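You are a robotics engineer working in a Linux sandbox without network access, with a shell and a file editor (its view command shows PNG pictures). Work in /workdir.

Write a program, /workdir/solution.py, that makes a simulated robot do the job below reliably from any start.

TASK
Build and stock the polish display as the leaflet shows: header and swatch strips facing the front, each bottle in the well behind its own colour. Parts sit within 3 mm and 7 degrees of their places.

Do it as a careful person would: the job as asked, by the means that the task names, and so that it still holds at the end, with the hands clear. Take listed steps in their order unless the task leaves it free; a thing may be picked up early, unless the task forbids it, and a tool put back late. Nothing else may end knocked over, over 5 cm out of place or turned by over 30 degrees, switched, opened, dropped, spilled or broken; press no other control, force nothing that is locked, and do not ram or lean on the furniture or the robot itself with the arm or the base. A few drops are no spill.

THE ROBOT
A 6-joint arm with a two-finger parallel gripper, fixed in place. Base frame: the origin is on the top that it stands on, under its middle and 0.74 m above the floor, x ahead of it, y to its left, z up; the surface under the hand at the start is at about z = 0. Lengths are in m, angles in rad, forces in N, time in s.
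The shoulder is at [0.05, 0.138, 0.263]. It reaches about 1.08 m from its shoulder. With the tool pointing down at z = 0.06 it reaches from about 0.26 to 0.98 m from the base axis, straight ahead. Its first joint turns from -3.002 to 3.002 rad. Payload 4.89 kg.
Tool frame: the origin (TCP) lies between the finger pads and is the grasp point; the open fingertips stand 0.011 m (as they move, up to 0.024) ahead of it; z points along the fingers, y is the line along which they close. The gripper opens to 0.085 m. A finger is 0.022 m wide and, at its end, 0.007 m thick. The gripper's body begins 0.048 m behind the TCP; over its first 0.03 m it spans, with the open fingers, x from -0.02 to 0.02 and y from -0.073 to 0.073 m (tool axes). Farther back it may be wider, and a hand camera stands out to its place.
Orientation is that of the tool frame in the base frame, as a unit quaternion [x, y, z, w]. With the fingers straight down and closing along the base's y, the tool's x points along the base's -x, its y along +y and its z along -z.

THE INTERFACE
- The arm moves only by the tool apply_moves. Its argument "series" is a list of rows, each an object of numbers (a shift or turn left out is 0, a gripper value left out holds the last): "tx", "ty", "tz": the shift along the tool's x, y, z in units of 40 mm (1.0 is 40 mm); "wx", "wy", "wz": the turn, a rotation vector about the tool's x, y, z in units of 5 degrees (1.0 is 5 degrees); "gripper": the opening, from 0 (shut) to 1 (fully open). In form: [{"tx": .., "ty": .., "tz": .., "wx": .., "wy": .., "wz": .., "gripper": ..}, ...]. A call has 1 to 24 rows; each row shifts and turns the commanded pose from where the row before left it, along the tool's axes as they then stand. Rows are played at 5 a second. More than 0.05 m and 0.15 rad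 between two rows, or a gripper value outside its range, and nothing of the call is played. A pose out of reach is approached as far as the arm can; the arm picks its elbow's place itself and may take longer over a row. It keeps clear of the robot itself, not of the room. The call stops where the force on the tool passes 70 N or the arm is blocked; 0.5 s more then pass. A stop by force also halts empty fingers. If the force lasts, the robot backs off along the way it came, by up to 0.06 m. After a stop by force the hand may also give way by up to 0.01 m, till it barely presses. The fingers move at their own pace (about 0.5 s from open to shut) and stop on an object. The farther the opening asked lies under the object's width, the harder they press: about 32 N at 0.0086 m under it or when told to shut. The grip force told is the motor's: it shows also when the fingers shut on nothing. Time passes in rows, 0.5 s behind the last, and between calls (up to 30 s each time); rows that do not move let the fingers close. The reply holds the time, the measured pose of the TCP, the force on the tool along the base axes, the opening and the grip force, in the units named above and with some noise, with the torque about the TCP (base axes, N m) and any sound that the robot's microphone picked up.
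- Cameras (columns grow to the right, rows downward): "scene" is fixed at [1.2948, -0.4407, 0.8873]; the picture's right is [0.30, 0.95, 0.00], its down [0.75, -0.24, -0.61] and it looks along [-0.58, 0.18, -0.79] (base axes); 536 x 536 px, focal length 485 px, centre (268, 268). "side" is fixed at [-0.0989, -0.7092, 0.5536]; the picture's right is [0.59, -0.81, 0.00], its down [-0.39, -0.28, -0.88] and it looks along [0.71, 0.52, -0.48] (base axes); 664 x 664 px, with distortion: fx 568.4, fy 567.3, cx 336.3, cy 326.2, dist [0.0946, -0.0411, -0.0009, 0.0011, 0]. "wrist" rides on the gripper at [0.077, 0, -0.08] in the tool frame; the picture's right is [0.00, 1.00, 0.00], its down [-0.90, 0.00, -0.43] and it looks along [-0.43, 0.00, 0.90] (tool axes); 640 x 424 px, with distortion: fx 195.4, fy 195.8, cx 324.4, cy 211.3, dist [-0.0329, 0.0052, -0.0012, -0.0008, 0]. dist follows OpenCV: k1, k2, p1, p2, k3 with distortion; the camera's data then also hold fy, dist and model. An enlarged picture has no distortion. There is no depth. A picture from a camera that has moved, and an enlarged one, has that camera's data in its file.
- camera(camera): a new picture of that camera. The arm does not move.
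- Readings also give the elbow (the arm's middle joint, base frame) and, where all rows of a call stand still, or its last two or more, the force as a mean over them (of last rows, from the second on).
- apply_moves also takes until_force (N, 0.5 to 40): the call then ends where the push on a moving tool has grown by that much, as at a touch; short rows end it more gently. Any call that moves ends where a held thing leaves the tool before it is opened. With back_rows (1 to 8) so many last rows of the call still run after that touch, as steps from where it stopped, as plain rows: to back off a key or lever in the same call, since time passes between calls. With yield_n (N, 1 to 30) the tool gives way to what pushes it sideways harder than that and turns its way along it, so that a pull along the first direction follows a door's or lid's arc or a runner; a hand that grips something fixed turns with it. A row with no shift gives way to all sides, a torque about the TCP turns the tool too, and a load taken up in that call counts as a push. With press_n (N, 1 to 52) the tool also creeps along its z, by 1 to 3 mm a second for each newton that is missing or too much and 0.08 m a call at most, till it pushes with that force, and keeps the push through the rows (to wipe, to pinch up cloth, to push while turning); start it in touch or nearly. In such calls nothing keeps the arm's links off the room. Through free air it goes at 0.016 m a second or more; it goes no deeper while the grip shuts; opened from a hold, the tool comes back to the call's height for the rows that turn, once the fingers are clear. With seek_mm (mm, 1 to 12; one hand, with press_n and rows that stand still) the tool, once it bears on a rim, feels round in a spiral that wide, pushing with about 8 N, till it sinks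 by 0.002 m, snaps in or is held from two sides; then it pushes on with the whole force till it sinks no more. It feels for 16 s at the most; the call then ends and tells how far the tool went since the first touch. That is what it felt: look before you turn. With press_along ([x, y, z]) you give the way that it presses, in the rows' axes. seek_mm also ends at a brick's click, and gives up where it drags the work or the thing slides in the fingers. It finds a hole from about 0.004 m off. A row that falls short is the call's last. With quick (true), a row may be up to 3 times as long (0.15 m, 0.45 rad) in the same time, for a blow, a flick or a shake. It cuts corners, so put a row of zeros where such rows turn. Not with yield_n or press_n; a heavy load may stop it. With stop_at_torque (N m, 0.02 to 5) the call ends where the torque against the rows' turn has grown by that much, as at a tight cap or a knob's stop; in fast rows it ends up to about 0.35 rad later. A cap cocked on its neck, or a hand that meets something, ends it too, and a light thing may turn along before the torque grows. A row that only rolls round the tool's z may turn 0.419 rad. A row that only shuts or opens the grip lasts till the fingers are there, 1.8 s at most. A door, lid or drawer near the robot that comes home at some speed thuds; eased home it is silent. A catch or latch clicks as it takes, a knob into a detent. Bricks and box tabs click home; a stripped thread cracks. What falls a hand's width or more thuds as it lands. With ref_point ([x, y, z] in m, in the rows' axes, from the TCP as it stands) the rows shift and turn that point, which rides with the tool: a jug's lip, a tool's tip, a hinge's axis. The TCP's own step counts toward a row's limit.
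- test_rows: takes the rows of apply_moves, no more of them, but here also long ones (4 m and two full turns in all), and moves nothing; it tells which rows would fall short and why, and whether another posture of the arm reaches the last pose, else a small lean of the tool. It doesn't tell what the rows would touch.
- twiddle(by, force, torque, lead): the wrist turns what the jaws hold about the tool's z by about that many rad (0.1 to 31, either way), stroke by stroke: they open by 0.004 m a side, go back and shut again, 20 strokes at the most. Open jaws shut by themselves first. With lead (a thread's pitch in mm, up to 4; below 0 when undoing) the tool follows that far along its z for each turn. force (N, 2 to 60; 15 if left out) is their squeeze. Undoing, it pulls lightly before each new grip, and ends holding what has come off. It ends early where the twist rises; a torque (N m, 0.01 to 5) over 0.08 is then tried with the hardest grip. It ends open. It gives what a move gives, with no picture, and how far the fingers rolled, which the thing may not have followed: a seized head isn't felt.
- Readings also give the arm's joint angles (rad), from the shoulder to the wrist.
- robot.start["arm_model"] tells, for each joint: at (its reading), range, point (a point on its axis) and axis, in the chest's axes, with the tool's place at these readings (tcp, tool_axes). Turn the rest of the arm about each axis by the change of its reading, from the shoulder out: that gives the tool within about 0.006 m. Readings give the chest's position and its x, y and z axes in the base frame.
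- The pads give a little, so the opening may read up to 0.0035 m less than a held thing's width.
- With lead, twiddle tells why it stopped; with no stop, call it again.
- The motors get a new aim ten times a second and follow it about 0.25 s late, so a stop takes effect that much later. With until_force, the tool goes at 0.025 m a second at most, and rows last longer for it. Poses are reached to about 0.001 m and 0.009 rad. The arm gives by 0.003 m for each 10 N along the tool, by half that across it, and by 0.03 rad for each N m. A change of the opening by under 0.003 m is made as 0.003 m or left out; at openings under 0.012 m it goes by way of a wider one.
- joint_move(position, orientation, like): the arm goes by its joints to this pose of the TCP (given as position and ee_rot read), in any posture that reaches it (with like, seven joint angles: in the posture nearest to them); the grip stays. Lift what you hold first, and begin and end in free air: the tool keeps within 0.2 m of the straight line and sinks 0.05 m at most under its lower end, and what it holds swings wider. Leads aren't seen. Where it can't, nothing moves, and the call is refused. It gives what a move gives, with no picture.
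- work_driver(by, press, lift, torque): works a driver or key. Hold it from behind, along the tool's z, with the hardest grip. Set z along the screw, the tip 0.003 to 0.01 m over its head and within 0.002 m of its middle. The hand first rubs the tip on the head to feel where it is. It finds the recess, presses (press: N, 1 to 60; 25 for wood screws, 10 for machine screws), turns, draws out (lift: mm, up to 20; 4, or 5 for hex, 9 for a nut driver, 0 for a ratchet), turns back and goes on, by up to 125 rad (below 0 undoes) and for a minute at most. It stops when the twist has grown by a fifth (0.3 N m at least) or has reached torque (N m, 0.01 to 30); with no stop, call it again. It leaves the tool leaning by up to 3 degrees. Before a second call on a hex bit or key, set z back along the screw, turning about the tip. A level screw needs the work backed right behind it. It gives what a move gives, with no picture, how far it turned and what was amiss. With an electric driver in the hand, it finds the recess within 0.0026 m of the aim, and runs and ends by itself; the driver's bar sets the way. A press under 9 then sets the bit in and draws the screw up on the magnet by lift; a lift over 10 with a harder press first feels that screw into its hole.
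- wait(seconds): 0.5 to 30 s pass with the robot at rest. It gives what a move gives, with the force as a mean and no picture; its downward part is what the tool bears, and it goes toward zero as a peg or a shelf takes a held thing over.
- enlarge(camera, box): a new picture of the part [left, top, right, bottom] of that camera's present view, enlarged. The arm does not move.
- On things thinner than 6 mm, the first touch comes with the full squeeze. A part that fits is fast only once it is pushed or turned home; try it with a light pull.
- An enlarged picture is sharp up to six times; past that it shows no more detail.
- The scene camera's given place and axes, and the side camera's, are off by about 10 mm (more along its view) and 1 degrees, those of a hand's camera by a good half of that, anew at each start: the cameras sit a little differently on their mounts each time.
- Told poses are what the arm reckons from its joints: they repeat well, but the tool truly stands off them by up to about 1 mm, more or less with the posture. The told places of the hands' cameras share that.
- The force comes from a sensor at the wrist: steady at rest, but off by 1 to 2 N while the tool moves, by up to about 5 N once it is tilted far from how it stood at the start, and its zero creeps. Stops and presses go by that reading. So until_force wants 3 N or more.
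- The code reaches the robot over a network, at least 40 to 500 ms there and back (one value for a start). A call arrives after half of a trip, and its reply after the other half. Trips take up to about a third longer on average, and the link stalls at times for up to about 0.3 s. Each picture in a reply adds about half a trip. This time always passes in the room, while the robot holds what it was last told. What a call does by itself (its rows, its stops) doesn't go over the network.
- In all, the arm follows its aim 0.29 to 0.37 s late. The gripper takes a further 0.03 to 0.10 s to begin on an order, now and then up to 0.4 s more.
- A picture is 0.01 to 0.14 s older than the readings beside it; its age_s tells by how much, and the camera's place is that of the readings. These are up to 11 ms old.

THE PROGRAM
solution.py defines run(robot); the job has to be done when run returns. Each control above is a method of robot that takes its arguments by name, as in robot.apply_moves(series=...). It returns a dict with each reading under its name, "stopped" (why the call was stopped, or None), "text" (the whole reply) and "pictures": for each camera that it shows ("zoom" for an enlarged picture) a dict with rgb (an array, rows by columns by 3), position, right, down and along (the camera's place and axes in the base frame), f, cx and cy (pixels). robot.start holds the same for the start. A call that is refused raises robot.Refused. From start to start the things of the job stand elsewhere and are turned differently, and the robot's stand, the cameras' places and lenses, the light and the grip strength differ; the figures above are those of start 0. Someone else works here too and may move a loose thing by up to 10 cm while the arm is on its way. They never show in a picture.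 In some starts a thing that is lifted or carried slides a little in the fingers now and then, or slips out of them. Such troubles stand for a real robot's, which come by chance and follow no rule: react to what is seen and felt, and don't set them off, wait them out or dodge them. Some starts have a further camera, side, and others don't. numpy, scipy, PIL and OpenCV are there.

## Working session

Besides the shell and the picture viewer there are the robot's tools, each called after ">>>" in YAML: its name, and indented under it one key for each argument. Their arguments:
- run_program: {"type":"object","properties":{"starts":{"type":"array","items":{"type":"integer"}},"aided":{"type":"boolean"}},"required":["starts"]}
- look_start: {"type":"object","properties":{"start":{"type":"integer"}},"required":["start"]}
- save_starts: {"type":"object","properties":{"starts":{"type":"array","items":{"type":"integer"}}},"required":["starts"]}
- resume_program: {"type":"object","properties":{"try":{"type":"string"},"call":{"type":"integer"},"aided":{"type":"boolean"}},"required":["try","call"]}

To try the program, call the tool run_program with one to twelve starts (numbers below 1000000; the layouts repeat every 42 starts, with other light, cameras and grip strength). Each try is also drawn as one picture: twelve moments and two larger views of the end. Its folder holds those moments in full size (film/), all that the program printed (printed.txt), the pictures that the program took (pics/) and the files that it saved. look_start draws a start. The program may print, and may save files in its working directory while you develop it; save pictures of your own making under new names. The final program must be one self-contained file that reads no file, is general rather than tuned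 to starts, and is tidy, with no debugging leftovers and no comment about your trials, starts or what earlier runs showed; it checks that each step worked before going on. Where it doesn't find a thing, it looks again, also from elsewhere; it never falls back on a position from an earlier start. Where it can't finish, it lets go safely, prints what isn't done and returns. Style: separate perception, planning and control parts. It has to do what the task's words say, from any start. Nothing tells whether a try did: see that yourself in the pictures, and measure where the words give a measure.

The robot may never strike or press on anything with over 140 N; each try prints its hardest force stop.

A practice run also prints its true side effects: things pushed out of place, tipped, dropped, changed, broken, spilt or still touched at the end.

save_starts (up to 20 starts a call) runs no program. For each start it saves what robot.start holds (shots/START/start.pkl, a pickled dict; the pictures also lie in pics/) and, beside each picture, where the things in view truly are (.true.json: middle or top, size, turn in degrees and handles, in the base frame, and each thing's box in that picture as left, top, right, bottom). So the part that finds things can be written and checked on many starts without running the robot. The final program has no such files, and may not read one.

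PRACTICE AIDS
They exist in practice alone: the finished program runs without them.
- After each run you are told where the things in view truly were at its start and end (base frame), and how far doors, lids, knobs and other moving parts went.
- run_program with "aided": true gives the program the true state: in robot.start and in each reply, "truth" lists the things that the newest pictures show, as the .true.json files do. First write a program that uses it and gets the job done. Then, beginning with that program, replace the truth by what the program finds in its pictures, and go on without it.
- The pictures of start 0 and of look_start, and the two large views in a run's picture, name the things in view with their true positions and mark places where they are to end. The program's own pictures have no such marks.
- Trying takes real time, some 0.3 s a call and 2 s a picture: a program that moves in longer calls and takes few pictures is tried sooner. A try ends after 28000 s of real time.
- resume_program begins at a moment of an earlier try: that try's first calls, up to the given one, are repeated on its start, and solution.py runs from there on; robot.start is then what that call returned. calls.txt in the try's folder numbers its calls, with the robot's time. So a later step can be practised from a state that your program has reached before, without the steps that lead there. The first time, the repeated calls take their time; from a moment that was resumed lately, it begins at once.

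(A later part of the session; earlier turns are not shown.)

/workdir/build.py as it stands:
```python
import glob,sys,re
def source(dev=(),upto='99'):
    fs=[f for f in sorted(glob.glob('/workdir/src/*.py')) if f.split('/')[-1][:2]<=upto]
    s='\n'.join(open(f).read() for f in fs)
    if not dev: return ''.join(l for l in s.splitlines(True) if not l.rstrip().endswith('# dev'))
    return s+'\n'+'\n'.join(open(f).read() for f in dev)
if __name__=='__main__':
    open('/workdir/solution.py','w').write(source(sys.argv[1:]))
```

```bash
cd /workdir && cat src/55_steps* src/60_arm*
```

```text
# ----------------------------------------------------------------------------
# Planning: where to look, the leaflet's steps, grasps and the ways into the seats
# ----------------------------------------------------------------------------
def circle(centre, radius, height=0.03):
    return np.c_[ring(*centre[:2], radius)[:, :2], np.full(20, height)]


def viewpoints(eye, target, mount, now, solids, headings=range(0, 360, 20), roll=0):
    """Tool poses that put the wrist camera at the eye, with the target clear of the fingers; handiest first.

    They keep well clear of the solids, and high enough to pass over whatever else lies on the table.
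    """
    sight, options, hand = np.subtract(target, eye), [], hand_skin(FULL_GAP, 0.012)
    for heading in headings:
        tilt = np.degrees(np.arctan2(sight @ pose(yaw=heading)[:3, 0], -sight[2])) + 7
        T = tool_pose(eye, heading, tilt, roll) @ pose(-mount[:3, 3])
        if in_reach(T) and apply(T, hand)[:, 2].min() > VIEW_FLOOR:
            options.append((abs(tilt) + 0.1 * np.degrees(abs(posture(T)[0][5] - posture(now)[0][5])), T))
    options.sort(key=lambda option: option[0])
    return islice((T for _, T in options if clearance(T, hand, solids) > 0.02), 4)


def zones_round(base, onlooker):
    """Middles of the patches of table to search: first those beside the base and on the onlooker's side of it."""
    front = np.sign(apply(inv(base), onlooker)[1])
    spots = [(0, 0.13), (-0.33, 0.1), (0.33, 0.1), (0, -0.15), (-0.33, -0.2), (0.33, -0.2),
             (0, 0.42), (-0.33, 0.4), (0.33, 0.4), (-0.6, 0), (0.6, 0)]
    centres = [apply(base, (x, front * y, 0)) for x, y in spots]
    return [c for c in centres if 0.15 < np.hypot(*c[:2]) < 1.15]


ROWS = [pose((0, -0.066, 0.006)), pose((0, -0.010, 0.0552)), pose((0, 0.046, 0.090))]
ROW_NAMES = ("bottom", "middle", "top")


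class Step:
    """One part to fit: its place in the base's frame, and the earlier steps whose parts bear it."""

    def __init__(self, name, kind, place, bearers=()):
        self.name, self.kind, self.place, self.bearers = name, kind, place, bearers
        self.part = self.home = self.origin = None
        self.tries = self.failures = 0

    @property
    def done(self):
        return self.part is not None and self.part.place is not None

    def seat(self, base):
        """The place in the robot's frame, following the play of the parts that bear it."""
        if not self.bearers:
            return base @ self.place
        ends = apply(base, [(x / 1000, *self.place[1:3, 3]) for x in SIDES_X])
        moved = np.array([apply(step.part.pose @ inv(base @ step.place), end)
                          for step, end in zip((self.bearers[0], self.bearers[-1]), ends)])
        turn = np.degrees(np.cross(unit(ends[1] - ends[0]), unit(moved[1] - moved[0]))[2])
        return pose(moved.mean(0), turn) @ pose(-ends.mean(0)) @ base @ self.place


def leaflet_steps():
    """All steps in the leaflet's order; rows run from the bottom up, wells from left to right."""
    sides = [Step(f"{name} side", SIDES, pose((x / 1000, 0.028, 0.006), 90))
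             for name, x in zip(("left", "right"), SIDES_X)]
    tiers = [Step(f"{name} tier", TIERS, row, sides) for name, row in zip(ROW_NAMES[1:], ROWS[1:])]
    rows = list(zip(ROW_NAMES, ROWS, ([], tiers[:1], tiers[1:])))
    strips = [Step(f"{name} strip", STRIPS, row @ pose((0, -0.019, 0.006)), tier) for name, row, tier in rows]
    bottles = [Step(f"bottle {k} of the {name} row", BOTTLES, row @ pose((x / 1000, 0.007, 0.004)), tier)
               for name, row, tier in rows for k, x in enumerate(WELLS_X, 1)]
    return [*sides, *tiers, *strips, *bottles, Step("header", HEADERS, pose((0, 0.084, 0.088)), sides)]


def strips_by_row(strips):
    """Cream, silver and gold, told apart by how yellow they are."""
    silver, cream, gold = sorted(strips, key=lambda part: part.colour[0] - part.colour[2])
    return cream, silver, gold


class Handle:
    """Where the fingers take a part. Given in mm and degrees.

    width and opening: its size across the fingers, and their gap round it;
    spots: where the lowest corner of the fingertips may go (x, z); tilt: the favoured tilt of the hand;
    beds: the frames on the part in which these hold, with y across the fingers and z towards the hand.
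    """

    def __init__(self, width, opening, spots, tilt, beds=(np.eye(4),)):
        self.width, self.opening, self.spots = width / 1000, opening / 1000, np.array(spots) / 1000
        self.tilt, self.beds = tilt, beds

    def tool(self, spot, heading, tilt):
        tips = tool_pose((spot[0], 0, spot[1] + 0.011 * np.sin(np.radians(abs(tilt)))), heading, tilt)
        return tips @ pose((0, 0, -finger_tip(self.width)))


def plate_beds(x, z, thickness, yaw=0):
    """Beds under a part that lies on its front or its back, for fingers that close along its x, turned by yaw."""
    return [frame(np.c_[Z, side * X, side * Y], np.array([x, -side * thickness / 2, z]) / 1000) @ pose(yaw=yaw)
            for side in (1, -1)]


HANDLES = {
    HEADERS: Handle(4, 20, [(0, 98)], 25),
    SIDES: Handle(8, 22, [(4, 70), (16, 72)], 5),
    TIERS: Handle(53, 61, [(0, 1.5), (-20, 1.5), (20, 1.5)], 0),
    BOTTLES: Handle(16.8, 32, [(0, 48)], 10),
    STRIPS: Handle(4, 16, [(0, 13)], 10),
    PLANKS: Handle(25, 34, [(-5, 0.3), (35, 0.3)], 45, plate_beds(0, 90, 4)),
}
SIDE_FORK = Handle(18, 27, [(3, 0.5)], 45, plate_beds(56, 98, 8))
TIER_EDGE = Handle(14, 24, [(0, -18), (48, -18), (-48, -18)], 0,
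                   [pose((0, side * 0.0265, 0.007), roll=-side * 90) for side in (1, -1)])
PINCHES = {
    SIDES: [Handle(18, 24, [(3, 0.5)], 0, plate_beds(56, 98, 8)),
            Handle(61.2, 67, [(0, 0.5)], 0, plate_beds(-38, 30.6, 8, 90))],
    BOTTLES: [Handle(27, 32, [(-20, 6)], 0, plate_beds(0, 38, 27)),
              Handle(16.8, 21.5, [(17, 7), (27, 7)], 0, plate_beds(0, 38, 27))],
    PLANKS: [Handle(25, 31, [(0, 0.3), (45, 0.3), (-45, 0.3)], 0, plate_beds(0, 90, 4))],
}


def handle_of(part):
    """The handle by which a part can be stood upright; a fallen side is taken by its fork."""
    return SIDE_FORK if part.kind is SIDES and lean_of(part.pose) > 60 else HANDLES[part.kind]


class Grasp:
    """A way to take a part.

    tool: the tool's pose on the gripped part; give: how the part's frame moves as the fingers
    close on it; goal and turn: the frame to which the part is carried, and its pose in that.
    """

    def __init__(self, part, handle, bed, tool, give, goal):
        self.part, self.handle, self.bed, self.tool, self.give = part, handle, bed, bed @ tool, give
        self.goal, self.turn = goal, None
        self.opening = handle.opening + round(0.05 * abs(give[1, 2]), 3) * (part.kind is STRIPS)

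    def on(self, lift=0.0):
        """The tool's pose on the part, or with the part drawn out by so much."""
        T = self.part.pose @ self.give
        axis = T[:3, np.abs(T[2, :3]).argmax()]
        return shifted(T @ self.tool, lift * (axis * np.sign(axis[2]) if self.part.kind.lean else Z))

    def before(self, gap):
        """The tool's pose on its way in, with the fingertips this far short of the part."""
        part, T = self.part, self.on()
        way = Z if part.kind is BOTTLES else (part.pose @ self.give @ self.bed)[:3, 2]
        depth = ((part.extent(0) - apply(T, Z * finger_tip(self.handle.width))) @ way).max()
        return shifted(T, (depth + gap) * way)

    def room(self, solids):
        """The least clearance of the open hand on its way in."""
        return min(clearance(T, hand_skin(self.opening), solids)
                   for T in (self.on(0.003), self.before(0.005), self.before(0.025)))


def gives_of(part):
    """A bottle is round, so it may be taken from any side. Of a fallen strip either end may go down.

    A strip has play in its holder: the fingers set it upright, or lean it away from what is near.
    """
    if part.kind is BOTTLES:
        return [pose(yaw=spin) for spin in range(0, 180, 15)]
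    if part.kind is STRIPS and lean_of(part.pose) < 60:
        return [pose(), *(pose(roll=roll - np.degrees(np.arcsin(part.pose[2, 1]))) for roll in (0, -4, 4))]
    return [pose(), pose(PLANK.bounds[1] * Z, pitch=180)] if part.kind is PLANKS else [pose()]


def grasps(part, handle, goal, turns, solids, least=0.002):
    """Ways to take a part by a handle that also suit the goal with one of the turns, best first."""
    kind, options = part.kind, []
    outline = np.vstack([corners(b) for b in hand_boxes(handle.opening)])

    def workable(T, body, lift):
        foot = apply(body, corners(part.shape.bounds))[:, 2].min()
        return in_reach(T) and in_reach(raised(T, lift)) and apply(T, outline)[:, 2].min() > foot - 0.0005

    for give, bed in product(gives_of(part), handle.beds):
        if (part.pose @ give @ bed)[2, 2] > -0.3:
            for (k, spot), heading, tilt in product(enumerate(handle.spots), (0, 180), range(-45, 46, 5)):
                grasp = Grasp(part, handle, bed, handle.tool(spot, heading, tilt), give, goal)
                T = grasp.on()
                if workable(T, part.pose, 0.08):
                    q = posture(T)[0]
                    strain = 40 * max(0, q[2] - 2.35) + 100 * max(0, 0.5 - q[2]) + 2 * abs(q[5]) * (kind is BOTTLES)
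                    strain += abs(T[2, 1]) * (290 if kind is STRIPS else 40)
                    options.append((abs(tilt - handle.tilt) + max(0, -tilt) + 12 * k + strain, grasp))
    options.sort(key=lambda option: option[0])
    for margin, (_, grasp) in product((0.006, 0.002, least), options):
        if grasp.turn is None and grasp.room(solids) > margin:
            rooms = [clearance(body @ grasp.tool, hand_skin(handle.opening), solids)
                     if workable(body @ grasp.tool, body, kind.hover) else -1 for body in goal @ np.array(turns)]
            if max(rooms) > margin:
                grasp.turn = turns[np.argmax(rooms)]
                yield grasp


def seat_grasps(part, seat, solids):
    """Grasps that bring a part straight into its seat.

    A bottle may be set down either way across its row, and a strip on end may face either way.
    """
    turns = [pose(yaw=yaw) for yaw in {BOTTLES: (-90, 90), PLANKS: (0, 180)}.get(part.kind, (0,))]
    if part.kind is not TIERS or lean_of(part.pose) < 25:
        yield from grasps(part, handle_of(part), seat, turns, solids, -0.003 * (part.kind is TIERS))


def bench_grasps(part, bench, solids):
    """Grasps that bring a fallen part to a clear, flat bench.

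    It is stood upright there if that can be done, else laid with its top towards the robot.
    A tier is taken by its raised edge and set down on the other edge, from where it drops flat.
    """
    kind, plans = part.kind, []
    if kind is TIERS:
        plans.append((TIER_EDGE, [pose(Z * 0.025, yaw, 0, 45 * np.sign(part.pose[2, 1])) for yaw in (0, 180)]))
    if kind in (SIDES, BOTTLES):
        plans.append((handle_of(part), [pose(yaw=yaw) for yaw in range(0, 360, 30)]))
    x, y, _ = apply(inv(bench), SHOULDER)
    _, thickness, height = 1000 * np.ptp(part.shape.bounds, axis=0)
    lying = [pose(yaw=np.degrees(np.arctan2(y, x)) + swing) @ inv(bed)
             for swing in (0, -30, 30) for bed in plate_beds(0, height / 2, thickness)]
    for handle, turns in plans + [(pinch, lying) for pinch in PINCHES.get(kind, ())]:
        if lean_of(part.pose) > 20:
            yield from islice(grasps(part, handle, bench, turns, solids, -0.001), 10)


def rakes(part, shelf, solids):
    """Strokes (from, to) of the wide open fingers that draw a strip lying on a shelf to its front edge."""
    lying, hand = apply(inv(shelf.pose), part.extent(0)), hand_skin(FULL_GAP)
    front, top = shelf.shape.bounds[0, 1], shelf.shape.bounds[1, 2]
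    for tilt in (30, 25, 20, 40, 50):
        sin, cos = np.sin(np.radians(tilt)), np.cos(np.radians(tilt))
        tips = [(lying[:, 0].mean(), rear + 0.003 * sin / cos + 0.011 * cos, top + 0.0012 + 0.011 * sin)
                for rear in (lying[:, 1].max() + 0.004, front + 0.0195)]
        stroke = [shelf.pose @ tool_pose(xyz, 90, tilt) @ pose(Z * -finger_tip(FULL_GAP)) for xyz in tips]
        if (tips[0][1] > tips[1][1] + 0.008
                and all(in_reach(T) and clearance(raised(T, 0.002), hand, solids) > 0.002 for T in stroke)):
            yield stroke


def way_in(kind, end):
    """A part's poses in its seat's frame, from just over the seat to a firm push into it.

    Sides and strips fit their slots closely end to end. They dip one end in short
    of the slot's end, slide up against it, and only then lower the other end.
    """
    half = kind.shape.bounds[1, 0]

    def at(height, out=0.0, dip=0.0, back=0.0):
        corner = pose((end * half, 0, 0))
        return pose((end * out / 1000, back / 1000, height / 1000)) @ corner @ pose(pitch=end * dip) @ inv(corner)

    if kind in (SIDES, STRIPS):
        depth, low, dip = (14, 8.5, 4.0) if kind is SIDES else (8, 3, 2.6)
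        stops = [at(depth + 4, -2.5, dip), at(low, -2.5, dip), at(low, 1.2, dip), at(low, 1.2), at(low - 1)]
    elif kind is TIERS:
        stops = [at(40, back=-3), at(19, back=-3), at(16)]
    elif kind is HEADERS:
        stops = [at(36), at(16.5), at(16, back=2), at(15, back=-2), at(14)]
    else:
        stops = [at(15)]
    poses, foot = stops[:1], corners(kind.shape.bounds)
    for A, B in zip(stops, [*stops[1:], at(-4)]):
        count = int(np.ceil(np.abs(apply(B, foot) - apply(A, foot)).max() / 0.0025))
        poses += [A @ twist(as_twist(inv(A) @ B) * k / count) for k in range(1, count + 1)]
    return poses

# ----------------------------------------------------------------------------
# Control: the arm, the gripper and the cameras
# ----------------------------------------------------------------------------
class Arm:
    """Follows lists of tool poses and keeps the latest readings."""

    def __init__(self, robot):
        self.robot = robot
        self.read(robot.start)
        self.aim = self.pose

    def read(self, reply):
        self.reply = reply
        self.pose = frame(Rotation.from_quat(reply["ee_rot"]).as_matrix(), reply["position"])
        self.gap, self.force = reply["finger_gap"], np.array(reply["ft_force"])

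    @staticmethod
    def rows(start, poses):
        units = np.repeat([0.04, np.radians(5)], 3)
        return [dict(zip(("tx", "ty", "tz", "wx", "wy", "wz"), (as_twist(inv(A) @ B) / units).tolist()))
                for A, B in zip([start, *poses], poses)]

    def can_follow(self, poses):
        """The robot's own word on whether it reaches these poses in turn."""
        picked = poses[::-int(np.ceil(len(poses) / 24))][::-1]
        try:
            return "fall short" not in self.robot.test_rows(series=self.rows(self.aim, picked))["text"]
        except self.robot.Refused:
            return False

    def follow(self, poses, gap=None, **guard):
        """Goes through the poses, one a row. False if something stopped it."""
        for k in range(0, len(poses), 24):
            series = self.rows(self.aim, poses[k:k + 24])
            if gap is not None:
                series[0]["gripper"] = gap / FULL_GAP
            self.read(self.robot.apply_moves(series=series, **guard))
            if self.reply["stopped"]:
                self.aim = self.pose
                return False
            self.aim = poses[k:k + 24][-1]
        return True

    def settle(self):
        """Lets the arm come to rest in free air, and drops any drift of the aim from the readings."""
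        self.read(self.robot.wait(seconds=0.5))
        distance, angle = apart(self.aim, self.pose)
        if distance > 0.001 or angle > 0.5:
            self.aim = self.pose

    def go(self, goal, **guard):
        return self.follow(leg(self.aim, goal), **guard)

    def feel(self, goal, force, step):
        """Creeps to the goal. False if the push grew by the force before that."""
        count = int(np.ceil(apart(self.aim, goal)[0] / step)) or 1
        line = np.linspace(self.aim[:3, 3], goal[:3, 3], count + 1)[1:]
        return self.follow([frame(goal[:3, :3], xyz) for xyz in line], until_force=force)

    def stir(self, radius):
        """Leans lightly on what the tool has met and circles once, so that a near miss slips in."""
        angles = np.linspace(0, 2 * np.pi, 9)
        path = [(radius * np.cos(a), radius * np.sin(a), -depth) for a, depth in zip(angles, np.linspace(0.001, 0.002, 9))]
        self.follow([shifted(self.aim, by) for by in (*path, (0, 0, -0.002))])

    def seek(self, force=10, radius=4):
        """Lets the robot feel round for a seat straight below the tool."""
        self.follow([self.aim] * 3, press_n=force, seek_mm=radius, press_along=(-self.aim[2, :3]).tolist())
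        self.aim = self.pose

    def grip(self, gap):
        self.follow([self.aim], gap)


class Eyes:
    """Takes pictures of given points."""

    def __init__(self, robot, arm):
        self.robot, self.arm = robot, arm
        self.cameras = {name: Camera(name, picture) for name, picture in robot.start["pictures"].items()}
        self.wrist = self.cameras["wrist"]
        self.fixed = [name for name in self.cameras if name != "wrist"]
        self.mount = inv(arm.pose) @ self.wrist.told

    def look(self, points, name="wrist"):
        """A list with a picture of the points, empty if the camera does not face them."""
        camera, hand = self.cameras[name], hand_boxes(self.arm.gap)
        on_hand = camera is self.wrist
        told = self.arm.pose @ self.mount if on_hand else camera.told
        window = camera.window(told, points)
        if window is None:
            return []
        picture = self.robot.enlarge(camera=name, box=window)["pictures"]["zoom"]
        picture = dict(picture, position=told[:3, 3])
        return [View(camera, picture, [(self.arm.pose, hand[:-1] if on_hand else hand)])]

    def look_fixed(self, points):
        return [view for name in self.fixed for view in self.look(points, name)]
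```

```bash
cd /workdir && cat src/70_job*
```

```text
# ----------------------------------------------------------------------------
# The job
# ----------------------------------------------------------------------------
class Setback(Exception):
    """A step did not work."""


class Lost(Setback):
    """A part is not where it was thought to be."""


class Job:
    def __init__(self, robot):
        self.arm = Arm(robot)
        self.eyes = Eyes(robot, self.arm)
        self.world = World()
        self.steps = leaflet_steps()
        self.held = self.hold = self.handle = None

    # -- getting about -------------------------------------------------------
    def move(self, poses, gap=None):
        if not self.arm.follow(poses, gap):
            self.check_grip()
            raise Setback("a move was stopped: " + self.arm.reply["stopped"])

    def ways(self, start, goal, gap, part=None, hold=None):
        """Clear routes for the hand, and for the part if it holds one."""
        points = hand_skin(gap, 0.012)
        if part:
            points = np.vstack([points, apply(hold, skin(part.shape.boxes, 0.012))])
        return routes(start, goal, points, self.world.solids(part))

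    def reach(self, goal, gap=None):
        """Travels to the goal; False if there is no clear way."""
        for path in islice(self.ways(self.arm.aim, goal, gap or self.arm.gap, self.held, self.hold), 12):
            if self.arm.can_follow(path):
                self.move(path, gap)
                self.arm.settle()
                return True
        return False

    def travel(self, goal, gap=None):
        if not self.reach(goal, gap):
            raise Setback("there is no clear way")

    def rise(self, height):
        self.move(leg(self.arm.aim, raised(self.arm.aim, height), 0.02))
        self.arm.settle()

    def stand(self, eye, target, **choices):
        """Puts the wrist camera at the eye, facing the target; False if it cannot get there or see it from there."""
        poses = viewpoints(eye, target, self.eyes.mount, self.arm.aim, self.world.solids(self.held), **choices)
        return not self.world.screened(eye, target) and any(self.reach(T) for T in poses)

    # -- finding things ------------------------------------------------------
    def scan(self, centre, radius, turn=0.0, base_views=None):
        """Pictures of a patch of table from two opposite sides."""
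        views, across = [], (self.world.base.pose @ pose(yaw=turn))[:3, 1]
        for side in (-1, 1):
            eye = np.array([*centre[:2], 0.41]) + side * 0.15 * across
            inward = unit((SHOULDER - eye) * [1, 1, 0]) * np.sign(np.hypot(*(eye - SHOULDER)[:2]) - 0.55)
            if any(self.stand(eye + pull * inward, (*centre[:2], 0.03)) for pull in (0, 0.06, 0.12, 0.18)):
                views += self.eyes.look(circle(centre, radius))
                if base_views is not None:
                    base_views += self.eyes.look(self.world.base.extent())
        return views

    def base_guesses(self):
        for name in self.eyes.fixed:
            views = self.eyes.look(circle((0.55, 0), 0.7), name)
            yield from (part.pose[:3, 3] for part in self.world.find_base(views, (0.55, 0), 0.55)[:1])
        for bearing, distance in product((0, -35, 35, -70, 70), (0.5, 0.8)):
            yield apply(pose(yaw=bearing), (distance, 0, 0))

    def view_base(self, centre, turn, ahead, height, roll=0):
        heading = np.degrees(np.arctan2(centre[1], centre[0] - SHOULDER[0])) + 20 + turn
        return self.stand(apply(pose(centre, heading), (ahead, 0, height)), centre, headings=[heading], roll=roll)

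    def find_base(self):
        """Finds the base and gives pictures of it from two sides."""
        world, eyes = self.world, self.eyes
        for guess in self.base_guesses():
            if not self.view_base(guess, 0, 0.05, 0.41):
                continue
            found = world.find_base(eyes.look(circle(guess, 0.26)), guess, 0.18)
            if found:
                world.base = found[0]
                views = eyes.look(world.base.extent(0.02))
                if self.view_base(world.base.pose[:3, 3], 180, 0.06, 0.41):
                    views += eyes.look(world.base.extent(0.03))
                if world.adjust_wrist(views):
                    world.base.place = np.eye(4)
                    world.parts.append(world.base)
                    return views
                eyes.wrist.error = np.eye(4)
        raise Setback("the base was not found")

    def close_views(self, part):
        """Pictures of a part from its two faces; of a strip, which may lean far, from low down and end on too."""
        views, middle, tall = [], part.middle, part.top - part.foot > 0.15
        facing = np.degrees(np.arctan2(part.pose[1, 1], part.pose[0, 1]))
        level = (*middle[:2], part.pose[2, 3] + 0.1 * tall)
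        eyes = [(0.26, 0, 0.235)] * (part.kind is STRIPS) + [(0.16, 0, 0.25), (0.12, 0, 0.3), (0.1, 0, 0.35)]
        for turns in ((180,), (90, 270) if tall or part.kind is STRIPS else (), (0,)):
            if any(self.stand(apply(pose(level, facing + turn), eye), middle) for eye in eyes for turn in turns):
                views += self.eyes.look(part.extent(0.025))
        return views

    def examine(self, part, gone=()):
        """Studies a sighting with closer looks; False if it does not hold up or is a part that is known already."""
        views = self.eyes.look_fixed(part.extent(0.03)) + self.close_views(part)
        return self.world.study(part, views) and self.world.admits(part, gone)

    def find_more(self, wanted, zones):
        """Searches zone after zone for more parts of the wanted kinds."""
        world = self.world
        for centre, turn in zones:
            if wanted:
                for part in world.choose(world.sight(self.scan(centre, 0.26, turn), wanted, centre, 0.26), wanted * 2):
                    if part.kind in wanted and self.examine(part):
                        wanted.remove(part.kind)
                        world.parts.append(part)

    def survey(self):
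        """Finds all the parts and the leaflet, and adjusts the cameras to them."""
        world, eyes, wanted = self.world, self.eyes, [step.kind for step in self.steps]
        self.rise(max(0.0, 0.34 - self.arm.aim[2, 3]))
        base_views, sightings = self.find_base(), []
        leaflet_views = eyes.look(circle(world.base.pose[:3, 3], 0.36, 0.1))
        centres = zones_round(world.base.pose, eyes.cameras["scene"].told[:3, 3])
        for centre in centres[:3]:
            views = self.scan(centre, 0.26, 0, base_views)
            world.adjust_wrist(base_views)
            sightings += world.sight(views, wanted, centre, 0.26)
        world.parts += world.choose(sightings, wanted)
        groups = [[p.extent(0.04) for p in world.parts if p.kind in kinds]
                  for kinds in ((BASES, STRIPS), (BOTTLES,), (SIDES, TIERS, HEADERS))]
        fixed_views = {name: [view for group in groups if group for view in eyes.look(np.vstack(group), name)]
                       for name in eyes.fixed}
        eyes.fixed = [name for name in eyes.fixed if world.adjust_fixed(fixed_views[name])]
        world.find_leaflet(leaflet_views + eyes.look_fixed(circle(world.base.pose[:3, 3], 0.36, 0.1)))
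        for turn, ahead, height, roll in ((180, -0.08, 0.25, 0), (90, 0.07, 0.26, 18), (0, -0.08, 0.24, 0)):
            if self.view_base(world.base.pose[:3, 3], turn, ahead, height, roll):
                base_views += eyes.look(world.base.extent())
        world.adjust_wrist(base_views)
        for part in world.parts[1:]:
            world.study(part)
        eyes.fixed = [name for name in eyes.fixed if world.adjust_fixed(fixed_views[name])]
        world.sort_out(sightings, wanted, [view for name in eyes.fixed for view in fixed_views[name]])
        for part in world.parts[1:]:
            wanted.remove(part.kind)
        self.find_more(wanted, [(centre, turn) for turn in (60, 0) for centre in centres])

    def find_below(self, step):
        """Looks for the step's part in the holder or the seat that it was last over; False if it is not there."""
        part, last = step.part, step.part.pose
        if step.origin is None:
            return False
        if part.kind is STRIPS and lean_of(last) > 60:
            part.kind = PLANKS
        for T in (step.seat(self.world.base.pose), step.origin):
            if np.linalg.norm((T - last)[:2, 3]) < 0.03:
                part.pose = T
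                seen = self.world.find_at(part, T, self.close_views(part))
                log("  below", ps(inv(T) @ part.pose), seen, round(part.support, 2))  # dev
                if seen:
                    return True
        part.pose = last
        return False

    def find_again(self, part, dropped):
        """Looks for a part that has gone, and for its neighbours if they have too; False if it stays lost."""
        world, last, gone = self.world, part.middle, [part]
        dropped = dropped or lean_of(part.pose) > 20
        zones = [(last, 0.17, 0), (last, 0.24, 60), *((c, 0.26, 0) for c in zones_round(world.base.pose, last)[:6])]
        for k, (centre, radius, turn) in enumerate(zones):
            views = self.scan(centre, radius, turn)
            if k == 0:
                gone += [p for p in world.missing(views, centre, radius) if p is not part]
            wanted = [kind for p in gone for kind in p.forms if k < 2 or kind is not STRIPS]
            sightings = world.sight(views, wanted, centre, radius, upset=True, fallen=bool(dropped or k))
            log("zone", centre, [k.name for k in wanted], [(p.kind.name, round(p.support, 2)) for p in sightings][:6])  # dev
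            likely = (found for found in sorted(sightings, key=lambda p: -p.support - 0.2 * (p.kind is PLANKS))
                      if any(found.kind in p.forms for p in gone) and world.admits(found, gone))
            for found in islice(likely, 2 + len(gone)):
                if self.examine(found, gone):
                    match = min((p for p in gone if found.kind in p.forms), key=found.unlike)
                    log("  found again", match.kind.name, ps(found.pose), round(found.support, 2), found.colour, match.colour)  # dev
                    match.kind, match.pose = found.kind, found.pose
                    gone.remove(match)
            if not gone or (k and part not in gone):
                return True
        return False

    def find_display(self):
        for turn in (0, 60):
            if self.world.find_display(self.scan(self.world.base.pose[:3, 3], 0.3, turn)):
                return
        raise Setback("the display was not found")

    def read_swatches(self, strips):
        """The swatches' colours, row by row, seen from the front."""
        base, views = self.world.base.pose, []
        points = np.vstack([p.extent() for p in strips])
        for eye in ((0, -0.22, 0.27), (0, -0.17, 0.33), (0.08, -0.15, 0.38), (-0.08, -0.15, 0.38)):
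            if self.stand(apply(base, eye), points.mean(0)):
                views += self.eyes.look(points)
                colours = np.vstack([swatch_colours(views, p.pose, self.world.blockers(p)) for p in strips])
                if np.isfinite(colours).all():
                    return colours
        raise Setback("the swatches could not be read")

    # -- handling ------------------------------------------------------------
    def check_grip(self):
        """Raises Lost if the fingers do not stand at the width of the part that they should hold."""
        if self.held and abs(self.arm.gap - self.handle.width) > 0.003:
            self.held.pose = self.arm.pose @ self.hold
            log("  LOST at", ps(self.held.pose), self.arm.gap, self.arm.reply["stopped"])  # dev
            self.held = None
            self.arm.grip(min(FULL_GAP, max(self.handle.opening, self.arm.gap + 0.01)))
            self.arm.go(raised(self.arm.aim, 0.05))
            raise Lost("it is not in the fingers")

    def reach_down(self, goal, handle):
        """Lowers the open fingers round a part; False if they do not get there."""
        arm = self.arm
        for may_spread in (handle is HANDLES[TIERS], False):
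            if arm.feel(goal, 6, 0.005) or apart(arm.pose, goal)[0] < 0.003:
                return True
            log("  touch", ps(inv(goal) @ arm.pose))  # dev
            if not may_spread:
                return False
            # A tier may lie hard by the other one: the fingertips nudge that aside.
            arm.go(raised(arm.aim, 0.002))
            arm.grip(handle.opening + 0.014)
            arm.grip(handle.opening)

    def bench(self, step):
        """A flat place that is clear at this step: the bare base, or where a tier or the strips were."""
        if step.kind is SIDES:
            return raised(self.world.base.pose, 0.02)
        if step.kind is BOTTLES:
            return pose((*np.mean([s.home[:2, 3] for s in self.steps_for(STRIPS)], 0), STRIPS.levels[1]))
        return (step if step.kind is TIERS else self.steps_for(TIERS)[0]).home

    def plan_grasp(self, step, seat):
        """The best grasp that the robot reaches and can carry through, and that has not failed yet; or None."""
        part, solids = step.part, self.world.solids(step.part)
        options = chain(islice(seat_grasps(part, seat, solids), 60), bench_grasps(part, self.bench(step), solids))
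        for grasp in islice(options, step.failures, None):
            over_goal = raised(grasp.goal @ grasp.turn @ grasp.tool, part.kind.hover + 0.005)
            legs = (self.ways(grasp.on(0.035), over_goal, grasp.handle.width, part, inv(grasp.tool)),
                    self.ways(self.arm.aim, grasp.before(0.025), grasp.opening))
            if (all(next(ways, None) for ways in legs)
                    and self.arm.can_follow([*leg(self.arm.aim, grasp.on(0.1), 0.2, 0.5), grasp.on()])):
                return grasp
        return None

    def pick(self, step):
        """Takes the step's part. Gives the turn with which it is to be seated."""
        arm, part, seat = self.arm, step.part, step.seat(self.world.base.pose)
        grasp = self.plan_grasp(step, seat)
        if grasp is None and part.kind is PLANKS and self.draw_forward(part):
            raise Lost("it lay out of the fingers' reach and was drawn forward")
        if grasp is None:
            raise Setback("there is no way to take it")
        log("pick", step.name, ps(part.pose), "grasp", ps(grasp.give @ grasp.tool), yaw_of(grasp.turn))  # dev
        self.travel(grasp.before(0.025), grasp.opening)
        if not self.world.confirm(part, self.eyes.look(part.extent())):
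            raise Lost("it was moved")
        goal = grasp.on()
        self.move(leg(arm.aim, grasp.before(0.005)))
        if not self.reach_down(goal, grasp.handle):
            self.move(leg(arm.aim, grasp.before(0.03), 0.02))
            raise Setback("the fingers met something beside it")
        arm.settle()
        self.hold = inv(grasp.tool @ twist(as_twist(inv(goal) @ arm.pose) * [1, 0, 1, 0, 1, 0]))
        arm.grip(0)
        self.held, self.handle = part, grasp.handle
        self.check_grip()
        step.origin = part.pose @ grasp.give
        self.move(leg(arm.aim, shifted(arm.aim, (grasp.on(0.03) - goal)[:3, 3]), 0.02))
        arm.settle()
        self.check_grip()
        part.pose = arm.pose @ self.hold
        slide = self.measure_hold(self.eyes.look(part.extent(0.02)) + self.eyes.look_fixed(part.extent(0.02)))
        if slide > (0.004 if grasp.handle is HANDLES[TIERS] else 0.008):
            raise Lost("it slid in the fingers")
        if grasp.goal is not seat:
            step.origin = grasp.goal @ grasp.turn
            raise Lost("it lay awkwardly and has to be taken anew")
        return grasp.turn

    def measure_hold(self, views):
        """Finds where the held part is in the fingers. Gives how far it has slid, NaN if it is not seen."""
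        part, tool, before = self.held, self.arm.pose, self.hold
        if self.world.track_held(part, views, tool @ pose((0, 0, finger_tip(self.arm.gap) - 0.012))):
            self.hold = inv(tool) @ part.pose
        log("  in hand", len(views), ps(inv(tool @ before) @ part.pose), round(part.support, 2))  # dev
        truth_log(self, part)  # dev
        return np.nan if self.hold is before else np.linalg.norm((self.hold @ inv(before))[:3, 3])

    def line_up(self, step, turn):
        """Hovers over the seat and measures both it and the held part. Gives the seat."""
        arm, world, part = self.arm, self.world, self.held
        for _ in range(3):
            self.travel(raised(step.seat(world.base.pose) @ turn @ inv(self.hold), part.kind.hover))
            self.check_grip()
            part.pose = arm.pose @ self.hold
            views = self.eyes.look(world.base.extent()) + self.eyes.look(part.extent())
            if world.track_display(views):
                break
            self.find_display()
        else:
            raise Setback("the display is not seen clearly")
        if np.isnan(self.measure_hold(views[-1:] + self.eyes.look_fixed(part.extent(0.02)))):
            raise Setback("the part is not seen in the fingers")
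        for bearer in step.bearers:
            world.track_play(bearer.part, views)
        return step.seat(world.base.pose) @ turn

    def insert(self, seat, attempt):
        """Lowers the held part into its seat; True if it got to the bottom."""
        arm, kind = self.arm, self.held.kind
        end = np.copysign(1, self.hold[0, 0]) * (-1) ** attempt
        path = [seat @ T @ inv(self.hold) for T in way_in(kind, end)]

        def height():
            return apply(inv(seat) @ arm.pose @ self.hold, np.zeros(3))[2]

        self.move(leg(arm.aim, frame(path[0][:3, :3], (*path[0][:2, 3], arm.aim[2, 3]))))
        if arm.feel(path[0], 6, 0.02):
            arm.follow(path[1:], until_force=12)
            log("  down", ps(inv(seat) @ arm.pose @ self.hold), arm.force, arm.reply["ft_torque"], (arm.reply["stopped"] or "")[:18])  # dev
            for radius in (0.0012, 0.0018) * (kind is BOTTLES):
                if 0.002 < height() < 0.011:
                    arm.stir(radius)
                    arm.feel(raised(arm.aim, -height() - 0.003), 10, 0.0025)
                    log("  stir", ps(inv(seat) @ arm.pose @ self.hold), arm.force, arm.reply["ft_torque"])  # dev
            if height() > 0.002 and attempt and kind is not BOTTLES:
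                arm.seek()
                log("  seek", ps(inv(seat) @ arm.pose @ self.hold), arm.force, arm.reply["ft_torque"])  # dev
        self.check_grip()
        return height() < 0.002

    def release(self, T):
        """Lets go of the held part, which is thought to stand at T, and lifts the fingers off it."""
        arm, part = self.arm, self.held
        arm.aim = arm.pose
        arm.grip(self.handle.opening)
        part.pose, self.held = T, None
        self.rise(max(0.055, part.top + 0.02 - apply(arm.pose, Z * finger_tip(arm.gap))[2]))

    def check_seated(self, step, turn):
        part, world, eyes = step.part, self.world, self.eyes
        views = eyes.look(world.base.extent()) + eyes.look(part.extent())
        world.track_display(views)
        part.pose = step.seat(world.base.pose) @ turn
        if not (world.track_released(part, views[-1:] + eyes.look_fixed(part.extent(0.02)), part.kind.play)
                and world.sits(part, step.place)):
            raise Lost("it needs a closer look")

    def put(self, step, turn):
        for attempt in range(5):
            seat = self.line_up(step, turn)
            if self.insert(seat, attempt):
                return self.release(seat)
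            self.rise(max(0.01, raised(seat @ inv(self.hold), self.held.kind.hover)[2, 3] - self.arm.aim[2, 3]))
        raise Setback("it does not go in")

    def put_back(self, origin):
        """Sets the held part down at a place that it was taken from."""
        with suppress(Setback):
            self.travel(raised(origin @ inv(self.hold), 0.04))
            if lean_of(origin) < 30:
                self.insert(origin, 1)
        if self.held:
            self.arm.feel(raised(self.arm.aim, -self.arm.aim[2, 3]), 5, 0.01)
            self.release(self.arm.pose @ self.hold)

    def draw_forward(self, part):
        """Rakes a strip that lies far back on the base or a tier to the front; False if there is no way to."""
        arm, shelf = self.arm, self.world.under(part)
        for start, end in rakes(part, shelf, self.world.solids(part)) if shelf else ():
            if self.reach(start @ pose(Z * -0.03), FULL_GAP):
                if arm.feel(start, 5, 0.005):
                    arm.feel(end, 5, 0.004)
                log("  raked", ps(inv(end) @ arm.pose), arm.reply["stopped"])  # dev
                self.move(leg(arm.aim, arm.aim @ pose(Z * -0.04), 0.02))
                return True
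        return False

    def stand_up(self, step):
        """Stands a fallen strip on end in its slot, so that it can be taken by its faces again."""
        part = step.part
        if lean_of(part.pose) > 30:
            self.put(step, self.pick(step))
        step.origin = part.pose
        if not self.world.read_plank(part, self.close_views(part)):
            raise Lost("it does not stand on end")

    def attempt(self, step):
        """One try at a step, which ends with an empty hand; False if it met a setback."""
        step.tries, step.origin = step.tries + 1, None
        try:
            if step.part.kind is PLANKS:
                self.stand_up(step)
            turn = self.pick(step)
            self.put(step, turn)
            self.check_seated(step, turn)
            return True
        except Setback as setback:
            print(f"{step.name}: {setback}")
            log("SETBACK", step.name, setback, ps(self.arm.pose), self.arm.gap)  # dev
            step.failures += not isinstance(setback, Lost)
        if self.held:
            self.put_back(step.origin)
        return False

    def install(self, step):
        """Does one step. After a setback it finds the part again and, unless that sits in its place, tries anew."""
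        part, step.failures = step.part, 0
        for tries_left in range(6, -1, -1):
            if step.tries and not (self.find_below(step) or self.find_again(part, step.origin is not None)):
                return
            if (step.tries and self.world.sits(part, step.place)
                    or tries_left and step.failures < 4 and self.attempt(step)):
                part.place = step.place
                return
            if step.failures >= 4:
                return

    # -- the leaflet's steps -------------------------------------------------
    def steps_for(self, kind):
        return [step for step in self.steps if step.kind is kind]

    def assign(self, kind):
        """Gives each step of this kind its part."""
        steps, parts = self.steps_for(kind), self.world.loose(kind)
        if len(parts) < len(steps):
            raise Setback(f"only {len(parts)} of {len(steps)} of the kind '{kind.name}' were found")
        if kind is STRIPS:
            parts = strips_by_row(parts)
        elif kind is BOTTLES:
            swatches = self.read_swatches([step.part for step in self.steps_for(STRIPS)])
            STATE["colours"] = (swatches, [p.colour for p in parts])  # dev
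            parts = [parts[k] for k in match_colours(swatches, [p.colour for p in parts])]
        else:
            parts.sort(key=lambda p: np.hypot(*p.pose[:2, 3]))
        for step, part in zip(steps, parts):
            step.part, step.home = part, part.pose

    def build(self):
        self.survey()
        for kind in (SIDES, TIERS, STRIPS, BOTTLES, HEADERS):
            self.assign(kind)
            for step in self.steps_for(kind) * 2:
                if not step.done:
                    self.install(step)
            if not all(step.done for step in self.steps_for(kind)): raise Setback("strict")  # dev
            if kind is not BOTTLES and not all(step.done for step in self.steps_for(kind)):
                raise Setback(f"not every {kind.name} is in its place")


def run(robot):
    job = Job(robot)
    job = DEV(job, robot)  # dev
    try:
        job.build()
    except Setback as setback:
        print("Stopped:", setback)
        log("STOPPED", setback)  # dev
    with suppress(Setback):
        job.rise(max(0.0, 0.36 - job.arm.aim[2, 3]))
    undone = [step.name for step in job.steps if not step.done]
    undone = undone[:1]  # dev
    print("Not done: " + ", ".join(undone) if undone else "The display is built and stocked.")
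    FINISH(job)  # dev
```

```bash
cd /workdir && cat /tmp/d8.py; echo ------; cat /tmp/lib.py; echo ------; cat dev.py; echo -----; cat hooks6.py; echo ----; cat /tmp/ev.sh; ls runs | tail -20
```

```text
exec(open('/tmp/lib.py').read())
R=RunX('024_start29');w=world_at(R,111);p=w.loose(STRIPS)[0];print(ps(p.pose));seat=w.base.pose@leaflet_steps()[6].place
t=time.time()
for g in islice(grasps(p,seat,w.solids(p)),3): print(ps(g.on()),ps(g.before(0.005)),g.opening,g.room(w.solids(p)),'%.1fs'%(time.time()-t))
for name in ('020_start29','024_start1','024_start17'):
  R=RunX(name);out=[]
  for k,L in enumerate(R.log,1):
    if L['tag']=='pick' and not L['held']:
        w=world_at(R,k);p=min(w.loose(*LOOSE_KINDS),key=lambda p:np.linalg.norm(apply(p.pose,p.shape.bounds.mean(0))[:2]-L['tool'][:2,3]))
        st=leaflet_steps()[len(w.fitted())-1];t=time.time()
        g=next(grasps(p,w.base.pose@st.place,w.solids(p)),None)
        out.append('%s:%s/%.1f'%(p.kind.name[:2],g and '%.0f'%apart(g.before(0.025),L['tool'])[1],time.time()-t))
  print(*out)
------
exec(open('/workdir/dev.py').read())
def world_at(R,k):
    w=World();K={k.name:k for k in (BASES,*LOOSE_KINDS)}
    for n,T,pl in R.log[k-1]['parts']:
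        p=Part(K[n],T);p.place=pl;w.parts.append(p)
    w.base=w.parts[0]
    L=R.log[k-1].get('leaflet')
    if L is not None: w.leaflet=Part(LEAFLETS,L)
    return w
def truth(R,k,p):
    STATE['truth']={'a':R.log[k-1]['truth']};return truth_of(p)
def RunX(n):
    g=glob.glob;d='/workdir/runs/'+n
    glob.glob=lambda p:[d] if p==d+'*' else g(p)
    try: return Run(n)
    finally: glob.glob=g
------
import pickle,time,json,glob,os,sys
sys.path.insert(0,'/workdir')
from build import source
_s=source(['/workdir/hooks.py']);exec(compile(_s,'/tmp/all.py','exec'));open('/tmp/all.py','w').write(_s)
from vv import sheet
np.set_printoptions(precision=2,suppress=True,linewidth=170,legacy='1.25')
def overlay(view,items,scale=1.5,gamma=0.8,blockers=()):
    im=cv2.resize((255*(view.rgb/255.)**gamma).astype(np.uint8),None,fx=scale,fy=scale,interpolation=cv2.INTER_CUBIC)
    for shape,T in items:
        E=shape.edges[visible(view,shape,T,blockers)]
        for p in view.project(apply(T,E[:,:3])):cv2.circle(im,tuple(((p+.5)*scale*16-8).astype(int).tolist()),12,(0,255,0),-1,cv2.LINE_AA,4)
    return im
def ps(T):
    e=Rotation.from_matrix(T[:3,:3]).as_euler('ZYX',degrees=True)
    return '(%.1f %.1f %.1f | %.2f %.2f %.2f)'%(*(T[:3,3]*1000),*e)
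def stpose(st):return frame(Rotation.from_quat(st['ee_rot']).as_matrix(),st['position'])
SH=dict(leaflet=LEAFLET,base=BASE,side=SIDE,tier=TIER,header=HEADER,cream=STRIP,silver=STRIP,gold=STRIP,strip=STRIP)
def shape_of(n):return SH.get(n.split()[-1],SH.get(n.split()[0],BOTTLE))
class Run:
    def __init__(s,name):
        s.dir=glob.glob(f'/workdir/runs/{name}*')[0];s.all=pickle.load(open(s.dir+'/log.pkl','rb'));s.log=s.all if isinstance(s.all,list) else s.all['pics']
        s.files=sorted(glob.glob(s.dir+'/pics/*zoom*.png'),key=lambda f:int(os.path.basename(f).split('_')[0]))
        s.cams={}
        for f in glob.glob(s.dir+'/pics/000_*.png'):
            n=f.split('_')[-1][:-4];j=json.load(open(f[:-4]+'.json'));j['rgb']=cv2.imread(f)[...,::-1];s.cams[n]=Camera(n,j)
        for n,e in ({'wrist':s.log[-1]['error']} if isinstance(s.all,list) else s.all['errors']).items(): s.cams[n].error=e
    def view(s,k):
        "k counts from 1"
        L=s.log[k-1];h=hand_boxes(L['gap'])
        return View(s.cams[L['camera']],dict(L['pic'],rgb=cv2.imread(s.files[k-1])[...,::-1].copy()),[(L['tool'],h[:-1] if L['camera']=='wrist' else h)])
def crop(view,items,pts,scale=4,gamma=0.8,blockers=()):
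    uv=view.project(pts);lo=np.clip(uv.min(0),0,view.size).astype(int);hi=np.clip(uv.max(0),0,view.size).astype(int)
    return overlay(view,items,scale,gamma,blockers)[lo[1]*scale:hi[1]*scale,lo[0]*scale:hi[0]*scale]
def strip_of(ims,out='/tmp/m.png'):
    H=max(i.shape[0] for i in ims)
    cv2.imwrite(out,np.hstack([np.pad(i,((0,H-i.shape[0]),(0,6),(0,0))) for i in ims])[...,::-1])
-----
def AFTER_SURVEY(job):
    mode=STATE['mode'];rng=np.random.default_rng(mode)
    log('HOOK mode',mode)
    pick,assign=job.pick,job.assign
    targets=TARGETS(rng)
    def dropping(step,*args):
        turn=pick(step,*args);k=job.steps.index(step)
        if k in targets:
            f=targets.pop(k);a=job.arm
            goal=raised(step.seat(job.world.base.pose)@turn@inv(job.hold),step.kind.hover)
            path=next(job.ways(a.aim,goal,a.gap,job.held,job.hold))
            n=int(f*(len(path)-1));log('HOOK drop',step.name,f,n,len(path))
            if n>16: job.move(path[:n-16]);path=path[n-16:];n=16
            path=path[:n+3];rows=a.rows(a.aim,path);rows[n]['gripper']=(a.gap+0.008)/FULL_GAP
            a.read(a.robot.apply_moves(series=rows));a.aim=a.pose
            a.grip(0);job.check_grip()
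        return turn
    def upto(kind):
        if kind is LAST: raise Setback('so far only')
        assign(kind)
    job.pick,job.assign=dropping,upto
_DEV=DEV
def DEV(job,robot):
    STATE['mode']=int(robot.start['pictures']['scene']['rgb'].sum())%1000
    return _DEV(job,robot)
LAST=None
def TARGETS(rng): return {k+int(rng.integers(4)):float(rng.uniform(0.1,1)) for k in (7,11,15)}
----
#!/bin/bash
# ev.sh run start : lines about troubles
grep -a "HOOK\|LOST\|SETBACK\|TRUTH\|zone\|found again\|below\|STOPPED\|END\|study\|raked" /workdir/runs/$1_start$2/log.txt | cut -c1-${3:-170}
025_start29
025_start33
025_start4
025_start7
026_start1
026_start13
026_start14
026_start17
026_start20
026_start29
026_start36
026_start4
027_start1
027_start13
027_start14
027_start17
027_start20
027_start29
027_start33
027_start4
```

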